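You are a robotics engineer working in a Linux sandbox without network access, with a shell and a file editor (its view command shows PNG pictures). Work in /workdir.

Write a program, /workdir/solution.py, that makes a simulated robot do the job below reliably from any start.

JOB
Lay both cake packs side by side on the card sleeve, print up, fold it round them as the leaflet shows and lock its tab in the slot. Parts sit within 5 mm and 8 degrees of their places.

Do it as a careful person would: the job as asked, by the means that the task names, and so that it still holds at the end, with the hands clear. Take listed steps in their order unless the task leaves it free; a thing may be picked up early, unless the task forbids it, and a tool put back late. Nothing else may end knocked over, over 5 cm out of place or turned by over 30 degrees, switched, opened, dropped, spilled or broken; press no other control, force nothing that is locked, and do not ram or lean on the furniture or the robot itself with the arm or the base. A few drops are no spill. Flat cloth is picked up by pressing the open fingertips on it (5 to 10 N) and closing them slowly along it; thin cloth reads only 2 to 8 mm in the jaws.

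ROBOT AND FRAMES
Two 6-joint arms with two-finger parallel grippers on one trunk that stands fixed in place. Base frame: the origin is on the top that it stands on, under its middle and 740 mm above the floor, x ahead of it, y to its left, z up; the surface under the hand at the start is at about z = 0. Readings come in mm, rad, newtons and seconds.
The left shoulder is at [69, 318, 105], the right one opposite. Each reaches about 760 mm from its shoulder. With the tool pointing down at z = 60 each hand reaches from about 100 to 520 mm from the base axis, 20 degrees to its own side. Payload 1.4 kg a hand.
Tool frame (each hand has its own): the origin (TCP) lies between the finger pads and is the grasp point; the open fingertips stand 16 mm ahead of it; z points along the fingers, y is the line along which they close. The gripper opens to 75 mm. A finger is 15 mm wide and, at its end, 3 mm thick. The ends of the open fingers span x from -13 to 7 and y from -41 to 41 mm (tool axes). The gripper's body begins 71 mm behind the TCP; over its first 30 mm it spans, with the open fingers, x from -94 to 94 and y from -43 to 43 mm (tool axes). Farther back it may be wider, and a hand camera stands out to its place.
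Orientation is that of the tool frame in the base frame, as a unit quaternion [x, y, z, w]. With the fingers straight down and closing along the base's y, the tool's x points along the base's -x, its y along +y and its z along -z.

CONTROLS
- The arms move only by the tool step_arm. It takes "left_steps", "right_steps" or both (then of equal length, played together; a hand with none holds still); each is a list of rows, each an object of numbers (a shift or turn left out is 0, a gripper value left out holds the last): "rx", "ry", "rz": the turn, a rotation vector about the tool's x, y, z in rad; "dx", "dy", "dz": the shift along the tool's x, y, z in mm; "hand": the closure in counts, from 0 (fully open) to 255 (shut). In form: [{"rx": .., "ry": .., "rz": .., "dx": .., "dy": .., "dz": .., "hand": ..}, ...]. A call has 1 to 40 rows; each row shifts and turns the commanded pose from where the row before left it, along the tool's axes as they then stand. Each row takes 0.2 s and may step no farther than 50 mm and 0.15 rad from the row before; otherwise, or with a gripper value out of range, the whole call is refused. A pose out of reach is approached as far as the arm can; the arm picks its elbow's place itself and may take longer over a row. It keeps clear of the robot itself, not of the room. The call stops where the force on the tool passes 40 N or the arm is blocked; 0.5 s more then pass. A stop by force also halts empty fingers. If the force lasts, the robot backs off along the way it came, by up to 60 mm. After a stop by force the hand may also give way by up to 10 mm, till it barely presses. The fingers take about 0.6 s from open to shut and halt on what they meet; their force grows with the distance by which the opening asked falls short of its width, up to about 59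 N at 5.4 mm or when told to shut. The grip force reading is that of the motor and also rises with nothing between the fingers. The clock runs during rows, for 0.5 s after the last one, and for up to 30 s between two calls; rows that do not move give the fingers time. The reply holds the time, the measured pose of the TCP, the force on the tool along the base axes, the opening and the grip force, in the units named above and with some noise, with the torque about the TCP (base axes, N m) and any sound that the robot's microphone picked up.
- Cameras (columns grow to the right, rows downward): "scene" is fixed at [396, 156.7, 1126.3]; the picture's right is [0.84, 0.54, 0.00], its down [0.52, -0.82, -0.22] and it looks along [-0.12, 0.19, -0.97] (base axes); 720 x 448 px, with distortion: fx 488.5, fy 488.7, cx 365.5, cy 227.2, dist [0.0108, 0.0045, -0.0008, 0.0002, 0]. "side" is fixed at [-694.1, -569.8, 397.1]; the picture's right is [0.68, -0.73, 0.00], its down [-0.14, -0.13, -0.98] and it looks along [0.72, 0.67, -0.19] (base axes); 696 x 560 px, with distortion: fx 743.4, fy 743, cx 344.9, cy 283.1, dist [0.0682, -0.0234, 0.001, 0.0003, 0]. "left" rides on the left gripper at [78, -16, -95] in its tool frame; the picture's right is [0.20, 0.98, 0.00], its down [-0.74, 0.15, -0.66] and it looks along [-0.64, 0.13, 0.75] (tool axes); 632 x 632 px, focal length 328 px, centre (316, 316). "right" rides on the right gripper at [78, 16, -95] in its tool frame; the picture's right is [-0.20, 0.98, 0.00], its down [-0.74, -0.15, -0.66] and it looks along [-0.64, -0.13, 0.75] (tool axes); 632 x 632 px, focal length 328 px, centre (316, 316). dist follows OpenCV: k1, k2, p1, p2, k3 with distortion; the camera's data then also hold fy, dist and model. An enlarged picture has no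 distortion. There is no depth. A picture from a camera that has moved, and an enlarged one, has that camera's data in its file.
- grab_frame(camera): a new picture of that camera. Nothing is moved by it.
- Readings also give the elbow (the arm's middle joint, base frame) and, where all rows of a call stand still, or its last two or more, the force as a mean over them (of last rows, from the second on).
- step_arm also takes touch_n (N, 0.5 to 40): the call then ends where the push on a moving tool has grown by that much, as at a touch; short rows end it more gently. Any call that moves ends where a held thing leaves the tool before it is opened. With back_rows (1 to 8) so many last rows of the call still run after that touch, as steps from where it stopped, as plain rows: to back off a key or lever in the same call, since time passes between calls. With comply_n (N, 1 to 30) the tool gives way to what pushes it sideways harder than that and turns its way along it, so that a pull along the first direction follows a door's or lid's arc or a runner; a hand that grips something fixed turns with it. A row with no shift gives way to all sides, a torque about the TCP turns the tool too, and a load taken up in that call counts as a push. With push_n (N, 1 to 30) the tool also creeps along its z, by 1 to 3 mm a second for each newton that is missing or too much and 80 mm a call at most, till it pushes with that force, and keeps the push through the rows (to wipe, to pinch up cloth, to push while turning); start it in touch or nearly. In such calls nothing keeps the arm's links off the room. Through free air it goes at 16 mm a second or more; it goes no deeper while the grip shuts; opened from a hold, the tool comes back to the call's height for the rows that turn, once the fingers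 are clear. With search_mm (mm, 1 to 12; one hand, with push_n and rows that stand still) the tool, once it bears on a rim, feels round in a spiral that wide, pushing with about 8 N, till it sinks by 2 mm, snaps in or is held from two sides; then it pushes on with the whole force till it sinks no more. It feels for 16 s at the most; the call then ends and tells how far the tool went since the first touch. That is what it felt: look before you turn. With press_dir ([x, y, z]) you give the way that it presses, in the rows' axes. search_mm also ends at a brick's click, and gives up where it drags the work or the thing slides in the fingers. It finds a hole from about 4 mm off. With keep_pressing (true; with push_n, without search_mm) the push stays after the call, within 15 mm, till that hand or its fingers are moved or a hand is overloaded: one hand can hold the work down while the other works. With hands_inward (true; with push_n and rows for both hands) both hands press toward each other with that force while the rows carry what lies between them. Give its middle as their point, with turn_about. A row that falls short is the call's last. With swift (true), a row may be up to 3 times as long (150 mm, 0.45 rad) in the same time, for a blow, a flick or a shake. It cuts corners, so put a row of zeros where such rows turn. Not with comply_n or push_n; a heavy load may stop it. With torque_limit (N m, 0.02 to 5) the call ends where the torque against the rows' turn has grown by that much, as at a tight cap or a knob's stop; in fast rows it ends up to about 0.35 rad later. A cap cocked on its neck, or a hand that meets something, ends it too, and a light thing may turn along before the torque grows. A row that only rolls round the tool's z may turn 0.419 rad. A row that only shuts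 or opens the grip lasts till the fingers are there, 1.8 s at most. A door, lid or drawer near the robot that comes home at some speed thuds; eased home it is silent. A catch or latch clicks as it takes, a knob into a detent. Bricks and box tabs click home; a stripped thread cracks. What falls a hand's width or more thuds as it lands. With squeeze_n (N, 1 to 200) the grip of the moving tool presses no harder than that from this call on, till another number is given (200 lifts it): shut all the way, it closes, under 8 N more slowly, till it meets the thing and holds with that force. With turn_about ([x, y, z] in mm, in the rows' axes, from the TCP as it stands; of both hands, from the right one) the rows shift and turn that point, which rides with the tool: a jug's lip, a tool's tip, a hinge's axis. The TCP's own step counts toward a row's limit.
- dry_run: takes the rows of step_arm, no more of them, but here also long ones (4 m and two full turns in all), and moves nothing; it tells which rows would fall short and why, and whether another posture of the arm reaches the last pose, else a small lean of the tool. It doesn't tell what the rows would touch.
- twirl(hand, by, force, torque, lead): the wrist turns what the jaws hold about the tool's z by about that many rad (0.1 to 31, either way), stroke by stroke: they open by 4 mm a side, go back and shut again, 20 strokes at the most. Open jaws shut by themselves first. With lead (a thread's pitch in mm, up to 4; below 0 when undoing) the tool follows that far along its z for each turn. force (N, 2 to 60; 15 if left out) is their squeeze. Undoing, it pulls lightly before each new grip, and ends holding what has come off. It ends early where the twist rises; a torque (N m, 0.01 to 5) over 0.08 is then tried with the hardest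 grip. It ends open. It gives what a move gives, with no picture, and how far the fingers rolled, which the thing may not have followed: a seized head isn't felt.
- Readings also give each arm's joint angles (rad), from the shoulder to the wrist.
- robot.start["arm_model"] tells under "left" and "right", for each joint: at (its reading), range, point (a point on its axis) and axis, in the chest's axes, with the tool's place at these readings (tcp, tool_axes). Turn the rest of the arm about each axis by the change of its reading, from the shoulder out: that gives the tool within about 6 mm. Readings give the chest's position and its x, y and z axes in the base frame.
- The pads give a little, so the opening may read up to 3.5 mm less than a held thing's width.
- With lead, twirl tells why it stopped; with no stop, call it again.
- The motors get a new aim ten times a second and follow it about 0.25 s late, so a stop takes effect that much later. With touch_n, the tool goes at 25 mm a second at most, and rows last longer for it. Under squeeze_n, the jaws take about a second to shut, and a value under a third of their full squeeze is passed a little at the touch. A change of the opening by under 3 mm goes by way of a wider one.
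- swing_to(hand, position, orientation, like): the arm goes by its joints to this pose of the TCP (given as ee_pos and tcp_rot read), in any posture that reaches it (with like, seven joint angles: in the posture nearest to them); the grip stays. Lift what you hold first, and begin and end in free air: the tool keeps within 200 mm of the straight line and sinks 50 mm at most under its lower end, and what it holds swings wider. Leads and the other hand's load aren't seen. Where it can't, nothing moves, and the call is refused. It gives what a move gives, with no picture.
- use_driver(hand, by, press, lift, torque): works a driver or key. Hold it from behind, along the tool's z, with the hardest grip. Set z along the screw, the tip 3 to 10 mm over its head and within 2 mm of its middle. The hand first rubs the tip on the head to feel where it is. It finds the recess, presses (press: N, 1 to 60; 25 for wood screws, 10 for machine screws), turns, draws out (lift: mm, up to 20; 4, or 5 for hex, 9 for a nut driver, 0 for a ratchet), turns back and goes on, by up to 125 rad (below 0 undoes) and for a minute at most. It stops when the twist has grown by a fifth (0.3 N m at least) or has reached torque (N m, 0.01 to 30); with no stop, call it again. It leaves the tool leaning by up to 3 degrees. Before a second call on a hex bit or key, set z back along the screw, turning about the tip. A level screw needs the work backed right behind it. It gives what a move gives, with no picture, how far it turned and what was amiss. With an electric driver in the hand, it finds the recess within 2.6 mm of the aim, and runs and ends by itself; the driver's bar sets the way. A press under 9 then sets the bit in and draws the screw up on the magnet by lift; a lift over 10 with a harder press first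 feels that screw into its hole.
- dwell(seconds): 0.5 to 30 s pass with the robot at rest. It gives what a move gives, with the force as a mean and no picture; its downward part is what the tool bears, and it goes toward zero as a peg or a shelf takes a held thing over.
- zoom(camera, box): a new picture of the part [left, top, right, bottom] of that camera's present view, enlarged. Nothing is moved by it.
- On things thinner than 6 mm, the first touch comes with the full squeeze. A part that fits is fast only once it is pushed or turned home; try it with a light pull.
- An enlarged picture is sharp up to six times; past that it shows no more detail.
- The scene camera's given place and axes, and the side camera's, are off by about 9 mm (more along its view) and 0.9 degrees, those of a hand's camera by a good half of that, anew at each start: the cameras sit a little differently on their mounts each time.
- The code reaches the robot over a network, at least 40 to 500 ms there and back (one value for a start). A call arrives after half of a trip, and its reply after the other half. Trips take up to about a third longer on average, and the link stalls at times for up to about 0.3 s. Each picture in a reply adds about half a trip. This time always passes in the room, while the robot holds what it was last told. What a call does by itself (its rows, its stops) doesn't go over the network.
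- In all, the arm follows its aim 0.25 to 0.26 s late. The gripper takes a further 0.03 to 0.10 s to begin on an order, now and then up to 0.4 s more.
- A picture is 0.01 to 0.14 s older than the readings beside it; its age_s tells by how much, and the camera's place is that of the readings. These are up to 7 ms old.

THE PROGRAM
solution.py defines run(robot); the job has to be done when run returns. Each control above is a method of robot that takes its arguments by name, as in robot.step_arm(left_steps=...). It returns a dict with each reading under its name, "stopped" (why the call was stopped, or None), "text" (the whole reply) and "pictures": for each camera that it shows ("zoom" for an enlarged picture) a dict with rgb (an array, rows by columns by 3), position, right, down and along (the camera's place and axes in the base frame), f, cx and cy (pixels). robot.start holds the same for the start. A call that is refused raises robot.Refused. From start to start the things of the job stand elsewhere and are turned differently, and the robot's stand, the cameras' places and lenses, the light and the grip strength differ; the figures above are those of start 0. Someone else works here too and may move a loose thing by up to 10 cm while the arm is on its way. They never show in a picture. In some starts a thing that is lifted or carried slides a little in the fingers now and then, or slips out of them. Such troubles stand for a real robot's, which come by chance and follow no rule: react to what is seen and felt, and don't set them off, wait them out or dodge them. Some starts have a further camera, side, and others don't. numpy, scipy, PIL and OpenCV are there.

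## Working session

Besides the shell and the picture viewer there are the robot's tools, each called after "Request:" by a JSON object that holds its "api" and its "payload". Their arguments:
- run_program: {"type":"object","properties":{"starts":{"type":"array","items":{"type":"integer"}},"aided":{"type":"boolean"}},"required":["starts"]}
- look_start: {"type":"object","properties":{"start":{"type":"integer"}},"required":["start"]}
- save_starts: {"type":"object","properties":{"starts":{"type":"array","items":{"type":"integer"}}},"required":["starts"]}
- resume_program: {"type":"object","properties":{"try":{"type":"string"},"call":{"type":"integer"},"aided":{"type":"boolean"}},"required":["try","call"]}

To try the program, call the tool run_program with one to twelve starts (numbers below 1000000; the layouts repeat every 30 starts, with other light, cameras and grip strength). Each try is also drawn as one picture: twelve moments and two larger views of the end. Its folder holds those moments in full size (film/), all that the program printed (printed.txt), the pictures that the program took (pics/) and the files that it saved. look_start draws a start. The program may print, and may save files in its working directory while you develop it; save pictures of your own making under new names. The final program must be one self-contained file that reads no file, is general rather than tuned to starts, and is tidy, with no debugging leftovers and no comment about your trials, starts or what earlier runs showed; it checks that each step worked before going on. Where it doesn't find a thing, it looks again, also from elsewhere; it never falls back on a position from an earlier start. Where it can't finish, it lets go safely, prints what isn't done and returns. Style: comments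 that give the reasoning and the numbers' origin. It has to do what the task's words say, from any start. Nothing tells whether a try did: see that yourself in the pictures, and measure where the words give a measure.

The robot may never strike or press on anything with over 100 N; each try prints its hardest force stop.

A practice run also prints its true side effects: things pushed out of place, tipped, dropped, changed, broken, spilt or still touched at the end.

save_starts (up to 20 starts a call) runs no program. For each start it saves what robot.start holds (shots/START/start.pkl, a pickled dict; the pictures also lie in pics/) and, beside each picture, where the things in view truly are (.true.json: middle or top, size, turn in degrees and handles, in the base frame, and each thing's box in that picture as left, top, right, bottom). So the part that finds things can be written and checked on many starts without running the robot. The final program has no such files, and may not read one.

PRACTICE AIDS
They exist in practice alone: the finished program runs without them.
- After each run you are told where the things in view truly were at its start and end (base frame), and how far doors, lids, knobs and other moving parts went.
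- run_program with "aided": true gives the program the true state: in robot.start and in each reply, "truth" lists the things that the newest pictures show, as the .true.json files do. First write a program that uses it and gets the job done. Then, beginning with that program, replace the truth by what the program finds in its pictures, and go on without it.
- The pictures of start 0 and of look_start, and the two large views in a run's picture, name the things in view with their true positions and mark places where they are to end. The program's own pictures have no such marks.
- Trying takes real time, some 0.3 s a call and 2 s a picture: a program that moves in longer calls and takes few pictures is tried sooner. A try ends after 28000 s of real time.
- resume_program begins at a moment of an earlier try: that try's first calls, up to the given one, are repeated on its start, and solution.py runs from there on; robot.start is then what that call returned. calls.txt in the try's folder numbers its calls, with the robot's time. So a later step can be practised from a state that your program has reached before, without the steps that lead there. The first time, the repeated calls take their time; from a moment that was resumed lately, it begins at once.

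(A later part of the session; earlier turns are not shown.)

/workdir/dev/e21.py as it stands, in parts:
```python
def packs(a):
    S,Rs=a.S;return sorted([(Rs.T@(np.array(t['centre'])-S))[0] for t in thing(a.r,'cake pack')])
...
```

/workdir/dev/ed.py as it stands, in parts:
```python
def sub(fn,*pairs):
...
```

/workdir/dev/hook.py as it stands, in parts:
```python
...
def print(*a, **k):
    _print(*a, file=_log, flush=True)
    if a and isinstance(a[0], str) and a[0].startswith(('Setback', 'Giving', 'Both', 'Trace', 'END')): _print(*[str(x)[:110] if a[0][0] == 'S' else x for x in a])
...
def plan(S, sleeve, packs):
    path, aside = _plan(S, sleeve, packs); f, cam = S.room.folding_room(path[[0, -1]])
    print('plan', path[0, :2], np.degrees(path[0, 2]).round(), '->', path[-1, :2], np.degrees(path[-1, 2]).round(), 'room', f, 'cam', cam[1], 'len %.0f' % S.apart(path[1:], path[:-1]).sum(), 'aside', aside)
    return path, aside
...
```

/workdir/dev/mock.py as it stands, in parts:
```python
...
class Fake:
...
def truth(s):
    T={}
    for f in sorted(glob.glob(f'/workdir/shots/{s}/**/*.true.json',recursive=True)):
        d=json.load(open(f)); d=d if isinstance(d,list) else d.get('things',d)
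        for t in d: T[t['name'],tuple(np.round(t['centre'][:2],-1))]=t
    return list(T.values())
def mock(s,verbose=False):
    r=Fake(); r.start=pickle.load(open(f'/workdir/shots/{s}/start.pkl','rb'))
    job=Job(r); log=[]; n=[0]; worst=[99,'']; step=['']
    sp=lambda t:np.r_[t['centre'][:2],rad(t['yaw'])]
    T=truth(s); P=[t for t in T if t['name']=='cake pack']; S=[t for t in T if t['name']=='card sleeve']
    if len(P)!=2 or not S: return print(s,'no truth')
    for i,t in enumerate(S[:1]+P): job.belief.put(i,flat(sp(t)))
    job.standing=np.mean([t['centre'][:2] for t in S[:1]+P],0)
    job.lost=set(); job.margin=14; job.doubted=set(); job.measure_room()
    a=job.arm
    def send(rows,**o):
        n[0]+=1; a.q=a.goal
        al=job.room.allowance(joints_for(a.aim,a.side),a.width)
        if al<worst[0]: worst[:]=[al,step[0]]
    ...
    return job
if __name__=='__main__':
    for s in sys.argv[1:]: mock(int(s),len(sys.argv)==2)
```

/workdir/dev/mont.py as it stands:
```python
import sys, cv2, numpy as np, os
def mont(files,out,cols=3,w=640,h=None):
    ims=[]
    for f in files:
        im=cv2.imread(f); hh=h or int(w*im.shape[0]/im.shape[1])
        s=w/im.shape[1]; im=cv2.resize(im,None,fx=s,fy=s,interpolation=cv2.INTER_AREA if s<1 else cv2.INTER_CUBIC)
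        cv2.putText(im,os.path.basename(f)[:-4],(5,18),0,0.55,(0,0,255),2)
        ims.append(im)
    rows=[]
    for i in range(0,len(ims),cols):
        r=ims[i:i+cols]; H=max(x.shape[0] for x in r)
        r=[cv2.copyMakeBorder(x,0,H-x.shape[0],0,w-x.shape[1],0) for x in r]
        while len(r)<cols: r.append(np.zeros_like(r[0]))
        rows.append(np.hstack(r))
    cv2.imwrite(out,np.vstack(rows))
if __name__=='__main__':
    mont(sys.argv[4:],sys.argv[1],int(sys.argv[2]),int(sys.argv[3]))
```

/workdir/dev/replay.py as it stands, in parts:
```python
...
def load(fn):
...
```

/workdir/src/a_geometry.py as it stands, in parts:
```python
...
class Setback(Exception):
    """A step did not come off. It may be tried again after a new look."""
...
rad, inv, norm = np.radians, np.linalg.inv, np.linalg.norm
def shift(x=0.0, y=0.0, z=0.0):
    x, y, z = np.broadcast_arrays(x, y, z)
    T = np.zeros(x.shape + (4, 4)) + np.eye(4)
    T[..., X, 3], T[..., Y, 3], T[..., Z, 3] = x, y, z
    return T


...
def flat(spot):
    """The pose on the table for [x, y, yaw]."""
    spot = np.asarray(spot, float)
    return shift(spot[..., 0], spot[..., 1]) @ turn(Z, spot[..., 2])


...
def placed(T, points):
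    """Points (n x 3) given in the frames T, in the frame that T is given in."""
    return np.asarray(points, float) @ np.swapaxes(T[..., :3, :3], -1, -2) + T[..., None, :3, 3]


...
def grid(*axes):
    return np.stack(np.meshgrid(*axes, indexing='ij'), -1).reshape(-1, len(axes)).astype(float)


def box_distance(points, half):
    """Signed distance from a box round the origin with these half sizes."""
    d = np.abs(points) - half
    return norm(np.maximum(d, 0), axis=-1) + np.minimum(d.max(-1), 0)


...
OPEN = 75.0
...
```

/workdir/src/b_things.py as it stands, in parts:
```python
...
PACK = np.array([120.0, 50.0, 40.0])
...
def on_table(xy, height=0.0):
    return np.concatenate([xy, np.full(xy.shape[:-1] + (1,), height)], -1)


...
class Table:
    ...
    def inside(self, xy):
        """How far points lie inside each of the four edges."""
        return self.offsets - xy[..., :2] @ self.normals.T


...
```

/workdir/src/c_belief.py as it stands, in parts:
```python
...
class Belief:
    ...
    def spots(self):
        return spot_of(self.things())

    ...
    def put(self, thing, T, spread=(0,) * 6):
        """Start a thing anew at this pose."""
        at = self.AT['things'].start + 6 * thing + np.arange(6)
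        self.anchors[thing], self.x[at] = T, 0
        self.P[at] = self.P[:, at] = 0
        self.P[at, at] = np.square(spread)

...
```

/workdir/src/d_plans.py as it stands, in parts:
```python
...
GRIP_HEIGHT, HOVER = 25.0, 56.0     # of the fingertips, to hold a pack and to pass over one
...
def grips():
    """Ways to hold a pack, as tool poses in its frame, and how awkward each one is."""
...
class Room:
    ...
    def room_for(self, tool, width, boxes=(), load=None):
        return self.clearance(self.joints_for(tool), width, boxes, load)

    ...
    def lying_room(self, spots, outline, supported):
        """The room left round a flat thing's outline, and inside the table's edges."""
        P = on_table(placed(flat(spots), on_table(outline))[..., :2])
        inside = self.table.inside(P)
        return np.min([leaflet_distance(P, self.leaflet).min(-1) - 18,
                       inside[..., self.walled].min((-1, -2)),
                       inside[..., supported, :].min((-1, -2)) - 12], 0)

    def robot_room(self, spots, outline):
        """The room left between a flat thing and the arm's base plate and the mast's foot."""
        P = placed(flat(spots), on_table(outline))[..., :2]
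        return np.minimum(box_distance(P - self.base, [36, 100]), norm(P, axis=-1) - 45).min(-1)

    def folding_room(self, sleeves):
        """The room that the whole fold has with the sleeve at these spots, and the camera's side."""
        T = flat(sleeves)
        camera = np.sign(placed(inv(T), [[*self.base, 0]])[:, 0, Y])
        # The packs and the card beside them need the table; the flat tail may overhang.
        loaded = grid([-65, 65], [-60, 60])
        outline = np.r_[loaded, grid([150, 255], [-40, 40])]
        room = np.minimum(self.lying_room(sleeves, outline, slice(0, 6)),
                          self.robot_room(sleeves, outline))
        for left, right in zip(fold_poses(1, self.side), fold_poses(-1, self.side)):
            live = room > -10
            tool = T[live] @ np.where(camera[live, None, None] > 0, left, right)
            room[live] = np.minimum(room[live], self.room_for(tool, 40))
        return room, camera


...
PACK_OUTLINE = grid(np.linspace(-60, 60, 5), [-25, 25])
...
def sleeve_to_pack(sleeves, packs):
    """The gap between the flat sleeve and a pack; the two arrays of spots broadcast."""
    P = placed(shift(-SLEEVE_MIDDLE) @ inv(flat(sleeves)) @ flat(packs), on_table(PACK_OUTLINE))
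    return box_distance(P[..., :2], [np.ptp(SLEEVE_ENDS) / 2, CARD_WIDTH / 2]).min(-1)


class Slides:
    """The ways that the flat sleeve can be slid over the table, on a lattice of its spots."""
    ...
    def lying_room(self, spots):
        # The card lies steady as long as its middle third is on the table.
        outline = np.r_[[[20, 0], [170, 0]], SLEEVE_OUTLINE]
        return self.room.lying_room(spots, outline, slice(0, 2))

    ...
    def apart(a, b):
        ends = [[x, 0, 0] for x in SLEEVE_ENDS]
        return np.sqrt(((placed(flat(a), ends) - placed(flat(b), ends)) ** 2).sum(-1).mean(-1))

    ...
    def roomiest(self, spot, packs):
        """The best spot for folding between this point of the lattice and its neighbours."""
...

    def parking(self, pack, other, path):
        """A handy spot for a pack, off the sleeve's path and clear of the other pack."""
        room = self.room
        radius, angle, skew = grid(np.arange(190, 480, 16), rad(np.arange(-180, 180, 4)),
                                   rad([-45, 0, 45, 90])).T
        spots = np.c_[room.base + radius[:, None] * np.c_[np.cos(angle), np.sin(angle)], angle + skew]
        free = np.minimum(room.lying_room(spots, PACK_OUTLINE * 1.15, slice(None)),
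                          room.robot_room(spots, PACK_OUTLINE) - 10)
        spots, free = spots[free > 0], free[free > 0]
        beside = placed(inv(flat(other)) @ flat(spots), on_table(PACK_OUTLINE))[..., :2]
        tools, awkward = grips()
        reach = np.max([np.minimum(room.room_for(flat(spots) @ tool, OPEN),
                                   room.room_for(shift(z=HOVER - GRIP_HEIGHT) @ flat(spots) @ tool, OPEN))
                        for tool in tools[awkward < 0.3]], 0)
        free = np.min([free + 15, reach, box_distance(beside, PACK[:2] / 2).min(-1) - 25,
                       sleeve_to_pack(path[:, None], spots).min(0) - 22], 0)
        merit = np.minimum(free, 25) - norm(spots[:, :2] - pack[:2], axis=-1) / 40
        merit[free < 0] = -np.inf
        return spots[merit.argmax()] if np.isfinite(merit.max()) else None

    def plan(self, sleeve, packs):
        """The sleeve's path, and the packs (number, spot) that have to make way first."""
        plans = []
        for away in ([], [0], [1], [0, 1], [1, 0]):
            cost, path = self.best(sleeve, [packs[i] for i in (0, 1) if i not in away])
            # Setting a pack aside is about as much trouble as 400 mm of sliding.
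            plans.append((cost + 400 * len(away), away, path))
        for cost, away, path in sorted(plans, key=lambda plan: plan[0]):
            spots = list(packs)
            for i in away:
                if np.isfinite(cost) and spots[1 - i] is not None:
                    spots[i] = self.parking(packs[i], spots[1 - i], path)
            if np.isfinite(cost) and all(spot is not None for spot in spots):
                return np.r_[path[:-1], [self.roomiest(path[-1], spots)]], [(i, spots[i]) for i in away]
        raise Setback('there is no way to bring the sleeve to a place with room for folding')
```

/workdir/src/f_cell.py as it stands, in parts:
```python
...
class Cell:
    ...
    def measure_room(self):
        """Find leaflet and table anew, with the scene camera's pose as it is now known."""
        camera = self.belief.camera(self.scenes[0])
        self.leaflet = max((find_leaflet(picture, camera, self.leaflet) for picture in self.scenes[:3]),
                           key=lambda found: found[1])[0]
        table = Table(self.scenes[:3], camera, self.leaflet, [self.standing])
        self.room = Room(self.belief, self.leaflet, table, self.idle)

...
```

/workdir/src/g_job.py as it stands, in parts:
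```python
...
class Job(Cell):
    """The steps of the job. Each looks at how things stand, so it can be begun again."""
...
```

View /workdir/view/m.png

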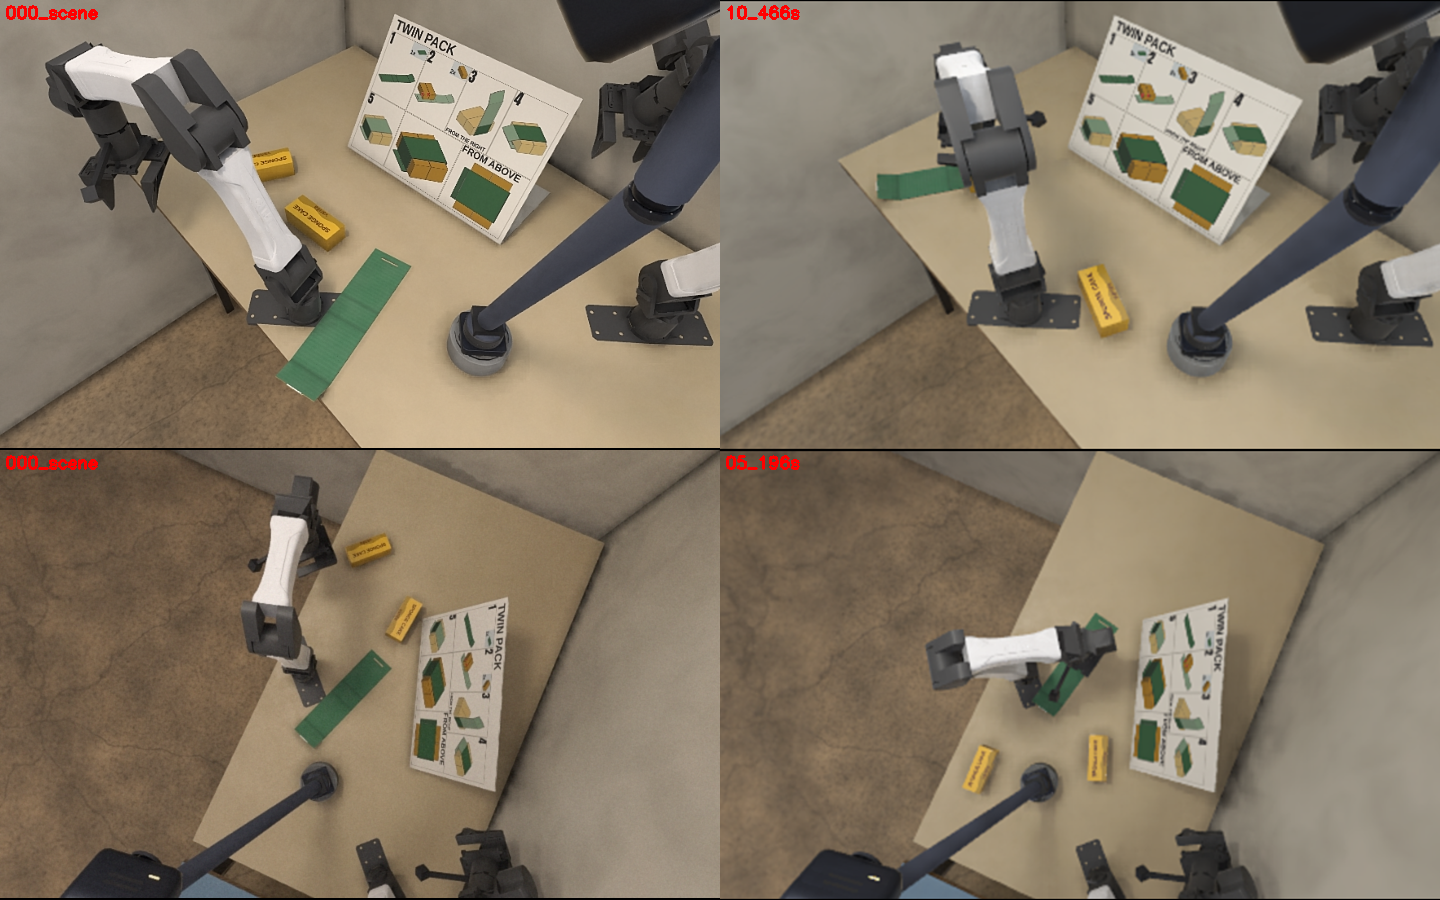

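```bash
cd /workdir; cat > dev/t_plan.py <<'EOF'
exec(open('/workdir/dev/mock.py').read().split("def mock")[0])
def cell(s):
    r=Fake(); r.start=pickle.load(open(f'/workdir/shots/{s}/start.pkl','rb'))
    job=Job(r); sp=lambda t:np.r_[t['centre'][:2],rad(t['yaw'])]
    T=truth(s); P=[t for t in T if t['name']=='cake pack']; S=[t for t in T if t['name']=='card sleeve']
    if len(P)!=2 or not S: return None
    for i,t in enumerate(S[:1]+P): job.belief.put(i,flat(sp(t)))
    job.standing=np.mean([t['centre'][:2] for t in S[:1]+P],0)
    job.lost=set(); job.margin=14; job.doubted=set(); job.measure_room(); job.slides=Slides(job.room)
    return job
def draw(job,path,aside,s):
    im=np.full((420,420,3),255,'B'); sd=job.arm.side
    px=lambda P:np.int32(np.c_[210-(P[:,1]*sd-330)*.4,330-P[:,0]*.4])
    G=grid(range(-250,850,5),range(-200,880,5))*[1,sd]; u=px(G[job.room.table.inside(G).min(-1)>0]); u=u[((u>=0)&(u<419)).all(1)]
    for d in (0,1):
        for e in (0,1): im[u[:,1]+d,u[:,0]+e]=(200,225,235)
    def poly(T,xy,c,w=1): cv2.polylines(im,[px(placed(T,on_table(np.array(xy,float))))],True,c,w)
    R=lambda a,b,c,d:[[a,c],[b,c],[b,d],[a,d]]
    poly(flat(job.leaflet),R(-210,210,0,193),(0,0,0),2); poly(shift(*job.room.base),R(-36,36,-100,100),(0,0,0),2); cv2.circle(im,tuple(px(np.zeros((1,2)))[0]),18,(0,0,0),2)
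    for p in path[::2]: poly(flat(p),R(-60,252,-40,40),(170,200,170))
    for p,c in (path[0],(0,150,0)),(path[-1],(200,0,0)): poly(flat(p),R(-60,252,-40,40),c,2); poly(flat(p),R(-60,60,-40,40),c,1)
    for p in job.belief.spots()[1:]: poly(flat(p),R(-60,60,-25,25),(0,160,230),2)
    for i,p in aside: poly(flat(p),R(-60,60,-25,25),(0,0,230),2)
    cv2.imwrite(f'/workdir/view/plan{s:02d}.png',im)
if __name__=='__main__':
  for s in map(int,sys.argv[1:]):
    job=cell(s)
    if not job: print(s,'no truth'); continue
    sl,*pk=job.belief.spots(); t0=time.process_time()
    try: path,aside,*_=job.slides.plan(sl,pk)
    except Setback as e: print(s,e); continue
    b=job.room.base; f=job.room.folding_room(path[[0,-1]])[0]
    print(s,'room',f.clip(-99),'len %.0f'%Slides.apart(path[1:],path[:-1]).sum(),'park',[('%.0f'%norm(p[:2]-b),'%.0f'%(job.arm.side*np.degrees(np.arctan2(*(p[:2]-b)[::-1])))) for i,p in aside],'%.1fs'%(time.process_time()-t0),flush=True)
    draw(job,path,aside,s)
EOF
head -12 dev/replay.py; (python3 dev/t_plan.py $(seq 0 14) > /tmp/p1.txt &  python3 dev/t_plan.py $(seq 15 29) > /tmp/p2.txt; wait); cat /tmp/p1.txt /tmp/p2.txt
```

```text
import pickle,glob,sys,time,os
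for f in sorted(glob.glob('/workdir/src/[a-z]_*.py')): exec(open(f).read())
np.set_printoptions(precision=2,suppress=True,linewidth=200)
def load(fn):
    d=pickle.load(open(fn,'rb'));B=Belief.__new__(Belief);B.__dict__.update(d['B'])
    p=Picture.__new__(Picture);p.__dict__.update(d['p']);p.rgb=p.rgb.astype(np.float32)
    p.blind=np.unpackbits(d['blind'])[:p.rgb.shape[0]*p.rgb.shape[1]].reshape(p.rgb.shape[:2])>0
    C=B.camera(p)
    cells=grid(range(-200,300,12),range(-300,300,12)) if p.mount is None else C[:2,3]+grid(range(-400,400,12),range(-400,400,12))
    p.sort_colours(C,on_table(cells))
    return B,p,d
0 room [-42.  42.] len 313 park [('414', '16')] 2.4s
1 room [-36.  23.] len 691 park [('478', '8')] 1.8s
2 room [-44.  56.] len 533 park [('478', '36')] 1.8s
3 room [-24.  52.] len 1027 park [] 1.2s
4 room [-14.  41.] len 757 park [('478', '12')] 1.7s
5 room [-99.  41.] len 657 park [('286', '-68')] 2.0s
6 room [-18.   1.] len 700 park [('478', '4')] 1.4s
7 room [-19.  44.] len 723 park [('190', '-132')] 2.0s
8 room [-95.  41.] len 676 park [('478', '4')] 2.3s
9 room [-35.  45.] len 290 park [('478', '36'), ('462', '16')] 2.5s
10 room [-18.  38.] len 725 park [('478', '12')] 1.8s
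11 room [-29.  44.] len 528 park [('382', '4')] 1.7s
12 room [-13.  14.] len 651 park [('302', '-64'), ('462', '28')] 2.2s
13 room [-24.  44.] len 790 park [] 1.2s
14 room [-16.  38.] len 911 park [('206', '-128')] 2.0s
15 room [-23.  14.] len 515 park [('190', '-88')] 2.0s
16 room [-16.  41.] len 497 park [('446', '28')] 1.9s
17 room [-71.  45.] len 824 park [('190', '-116')] 1.7s
18 room [-86.  42.] len 491 park [('462', '4')] 1.8s
19 room [-34.  43.] len 836 park [('302', '136'), ('446', '132')] 2.2s
20 room [-12.  33.] len 472 park [('462', '12')] 1.4s
21 room [-20.  25.] len 815 park [('446', '36')] 1.7s
22 room [-14.  42.] len 562 park [('286', '-20')] 1.7s
23 room [-45.  49.] len 1094 park [] 1.5s
24 room [-16.  54.] len 283 park [('430', '4'), ('446', '28')] 2.6s
25 room [-29.  25.] len 731 park [('318', '-68'), ('462', '24')] 2.4s
26 room [-67.  29.] len 561 park [('206', '-120')] 1.6s
27 room [-99.  19.] len 116 park [] 1.3s
28 room [-39.  46.] len 544 park [('446', '16')] 1.8s
29 room [-99.  29.] len 546 park [('478', '32')] 1.5s
```

```bash
cd /workdir; python3 dev/mont.py view/m.png 5 330 view/plan{05,06,07,12,14,15,17,19,25,26}.png
```

```text
(no output)
```

View /workdir/view/m.png

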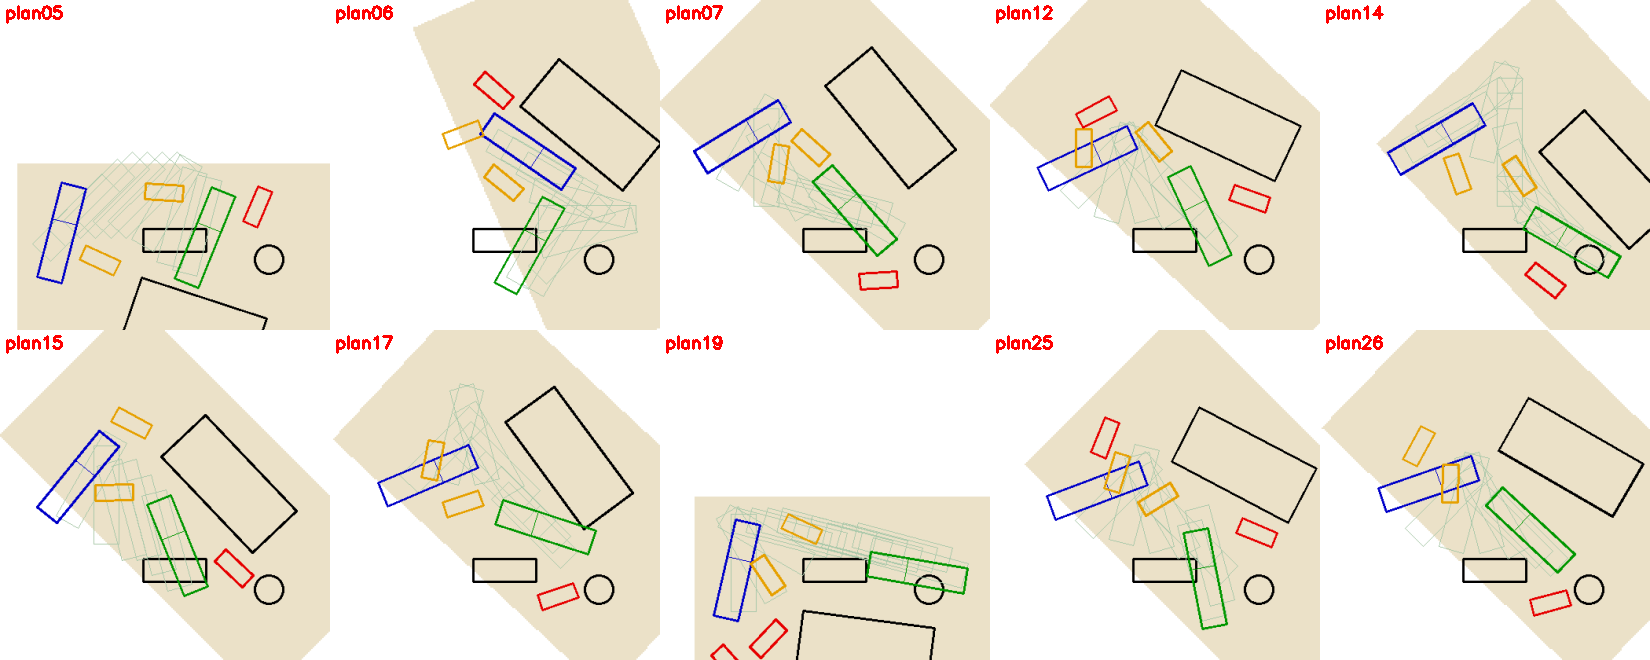

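```bash
cd /workdir; cat dev/ed.py; cp -r src bak/src_1800; cat > /tmp/e1.py <<'EOF'
exec(open('/workdir/dev/ed.py').read())
sub('src/d_plans.py',
(("    def parking(self, pack, other, path):", "    def plan(self, sleeve, packs):"),
'''    def parking(self, pack, other, path):
        """What it costs to set a pack down off the sleeve's path, and the best spot for that."""
        room = self.room
        radius, angle, skew = grid(np.arange(190, 600, 16), rad(np.arange(-180, 180, 4)),
                                   rad([-45, 0, 45, 90])).T
        spots = np.c_[room.base + radius[:, None] * np.c_[np.cos(angle), np.sin(angle)], angle + skew]
        spots = spots[room.resting_room(spots, other) > 5]
        spots = spots[sleeve_to_pack(path[:, None], spots).min(0) > 22]
        free = np.minimum(room.gripping_room(spots), room.resting_room(spots, other) + 10)
        free = np.minimum(free, sleeve_to_pack(path[:, None], spots).min(0) - 12)
        # Behind the line from the arm's base to the mast lies a strait that is hard to pass.
        behind = (spots[:, X] < 20 + np.abs(spots[:, Y]) / 6) & (spots[:, Y] * room.side < 300)
        cost = (300 + norm(spots[:, :2] - pack[:2], axis=-1) / 2 + 20 * np.maximum(25 - free, 0)
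                + 600 * behind)
        cost[free < 0] = np.inf
        return min(zip(cost, spots), key=lambda choice: choice[0], default=(np.inf, pack))

'''),
(("        plans = []\n", None), '''        best = np.inf, None, None, None
        for away in ([], [0], [1], [0, 1], [1, 0]):
            cost, path = self.best(sleeve, [packs[i] for i in (0, 1) if i not in away])
            spots = list(packs)
            for i in away:
                if cost < best[0]:
                    trouble, spots[i] = self.parking(packs[i], spots[1 - i], path)
                    cost += trouble
            if cost < best[0]:
                best = cost, path, spots, away
        cost, path, spots, away = best
        if path is None:
            raise Setback('there is no way to bring the sleeve to a place with room for folding')
        return np.r_[path[:-1], [self.roomiest(path[-1], spots)]], [(i, spots[i]) for i in away]
'''),
("    def folding_room(self, sleeves):", '''    def resting_room(self, spots, other):
        """The room round a pack at these spots, with a finger's width to the other pack."""
        beside = placed(inv(flat(other)) @ flat(spots), on_table(PACK_OUTLINE))[..., :2]
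        return np.min([self.lying_room(spots, PACK_OUTLINE, slice(None)),
                       self.robot_room(spots, PACK_OUTLINE),
                       box_distance(beside, PACK[:2] / 2).min(-1) - 15], 0)

    def gripping_room(self, spots):
        """The room that the hand has for the best upright grip of a pack at these spots."""
        tools, awkward = grips()
        heights = shift(z=[0, HOVER - GRIP_HEIGHT])[:, None] @ flat(spots)
        return np.max([self.room_for(heights @ tool, OPEN).min(0) - 15 * toll
                       for tool, toll in zip(tools, awkward) if toll < 0.6], 0)

    def folding_room(self, sleeves):'''),
)
EOF
python3 /tmp/e1.py; sed -n '/def parking/,$p' src/d_plans.py | tail -25
```

```text
def sub(fn,*pairs):
    fn='/workdir/'+fn; s=open(fn).read()
    for a,b in pairs:
        if isinstance(a,tuple):
            i=s.index(a[0]); j=s.index(a[1],i) if a[1] else len(s); s=s[:i]+b+s[j:]
        else:
            assert s.count(a)==1,(fn,a,s.count(a)); s=s.replace(a,b)
    open(fn,'w').write(s)
        free = np.minimum(room.gripping_room(spots), room.resting_room(spots, other) + 10)
        free = np.minimum(free, sleeve_to_pack(path[:, None], spots).min(0) - 12)
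        # Behind the line from the arm's base to the mast lies a strait that is hard to pass.
        behind = (spots[:, X] < 20 + np.abs(spots[:, Y]) / 6) & (spots[:, Y] * room.side < 300)
        cost = (300 + norm(spots[:, :2] - pack[:2], axis=-1) / 2 + 20 * np.maximum(25 - free, 0)
                + 600 * behind)
        cost[free < 0] = np.inf
        return min(zip(cost, spots), key=lambda choice: choice[0], default=(np.inf, pack))

    def plan(self, sleeve, packs):
        """The sleeve's path, and the packs (number, spot) that have to make way first."""
        best = np.inf, None, None, None
        for away in ([], [0], [1], [0, 1], [1, 0]):
            cost, path = self.best(sleeve, [packs[i] for i in (0, 1) if i not in away])
            spots = list(packs)
            for i in away:
                if cost < best[0]:
                    trouble, spots[i] = self.parking(packs[i], spots[1 - i], path)
                    cost += trouble
            if cost < best[0]:
                best = cost, path, spots, away
        cost, path, spots, away = best
        if path is None:
            raise Setback('there is no way to bring the sleeve to a place with room for folding')
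        return np.r_[path[:-1], [self.roomiest(path[-1], spots)]], [(i, spots[i]) for i in away]
```

```bash
cd /workdir; cat > /tmp/e2.py <<'EOF'
exec(open('/workdir/dev/ed.py').read())
sub('src/d_plans.py',
('''        # Behind the line from the arm's base to the mast lies a strait that is hard to pass.
        behind = (spots[:, X] < 20 + np.abs(spots[:, Y]) / 6) & (spots[:, Y] * room.side < 300)
''','''        # The strait between the arm's base and the mast is hard to pass with a pack.
        behind = (spots[:, X] < 90) & (spots[:, Y] * room.side < 300)
'''))
EOF
python3 /tmp/e2.py; (python3 dev/t_plan.py $(seq 0 14) > /tmp/p1.txt &  python3 dev/t_plan.py $(seq 15 29) > /tmp/p2.txt; wait); cat /tmp/p1.txt /tmp/p2.txt; python3 dev/mont.py view/m.png 5 330 view/plan{05,06,07,12,14,15,17,19,25,26}.png
```

```text
0 room [-42.  42.] len 313 park [('414', '16')] 11.2s
1 room [-36.  23.] len 691 park [('590', '40')] 4.1s
2 room [-44.  56.] len 533 park [('446', '32')] 5.6s
3 room [-24.  52.] len 1027 park [] 11.8s
4 room [-14.  41.] len 757 park [('510', '24')] 11.5s
5 room [-99.  41.] len 657 park [('254', '-72')] 7.1s
6 room [-18.   7.] len 707 park [('478', '12')] 7.7s
7 room [-19.  44.] len 723 park [('366', '4')] 9.9s
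8 room [-95.  41.] len 676 park [('494', '12')] 8.4s
9 room [-35.  38.] len 282 park [('462', '36'), ('414', '16')] 4.5s
10 room [-18.  38.] len 725 park [('574', '44')] 7.6s
11 room [-29.  44.] len 528 park [('382', '8')] 6.8s
12 room [-13.  14.] len 651 park [('510', '12'), ('494', '36')] 7.5s
13 room [-24.  44.] len 790 park [] 5.6s
14 room [-16.  38.] len 911 park [('574', '-20')] 8.9s
15 room [-23.  14.] len 515 park [('590', '36')] 5.2s
16 room [-16.  41.] len 497 park [('430', '28')] 5.4s
17 room [-71.  45.] len 824 park [('558', '32')] 7.3s
18 room [-86.  42.] len 491 park [('494', '28')] 10.1s
19 room [-34.  43.] len 836 park [('286', '132'), ('334', '-60')] 5.8s
20 room [-12.  28.] len 462 park [('430', '16')] 3.5s
21 room [-20.  25.] len 815 park [('414', '36')] 6.3s
22 room [-14.  43.] len 562 park [('574', '32')] 10.4s
23 room [-45.  49.] len 1094 park [] 8.7s
24 room [-16.  54.] len 283 park [('398', '0'), ('430', '24')] 8.9s
25 room [-29.  25.] len 731 park [('494', '4'), ('446', '28')] 7.1s
26 room [-67.  29.] len 561 park [('494', '16')] 3.6s
27 room [-99.  19.] len 116 park [] 9.2s
28 room [-39.  46.] len 544 park [('446', '16')] 6.8s
29 room [-99.  29.] len 543 park [('446', '32')] 2.7s
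```

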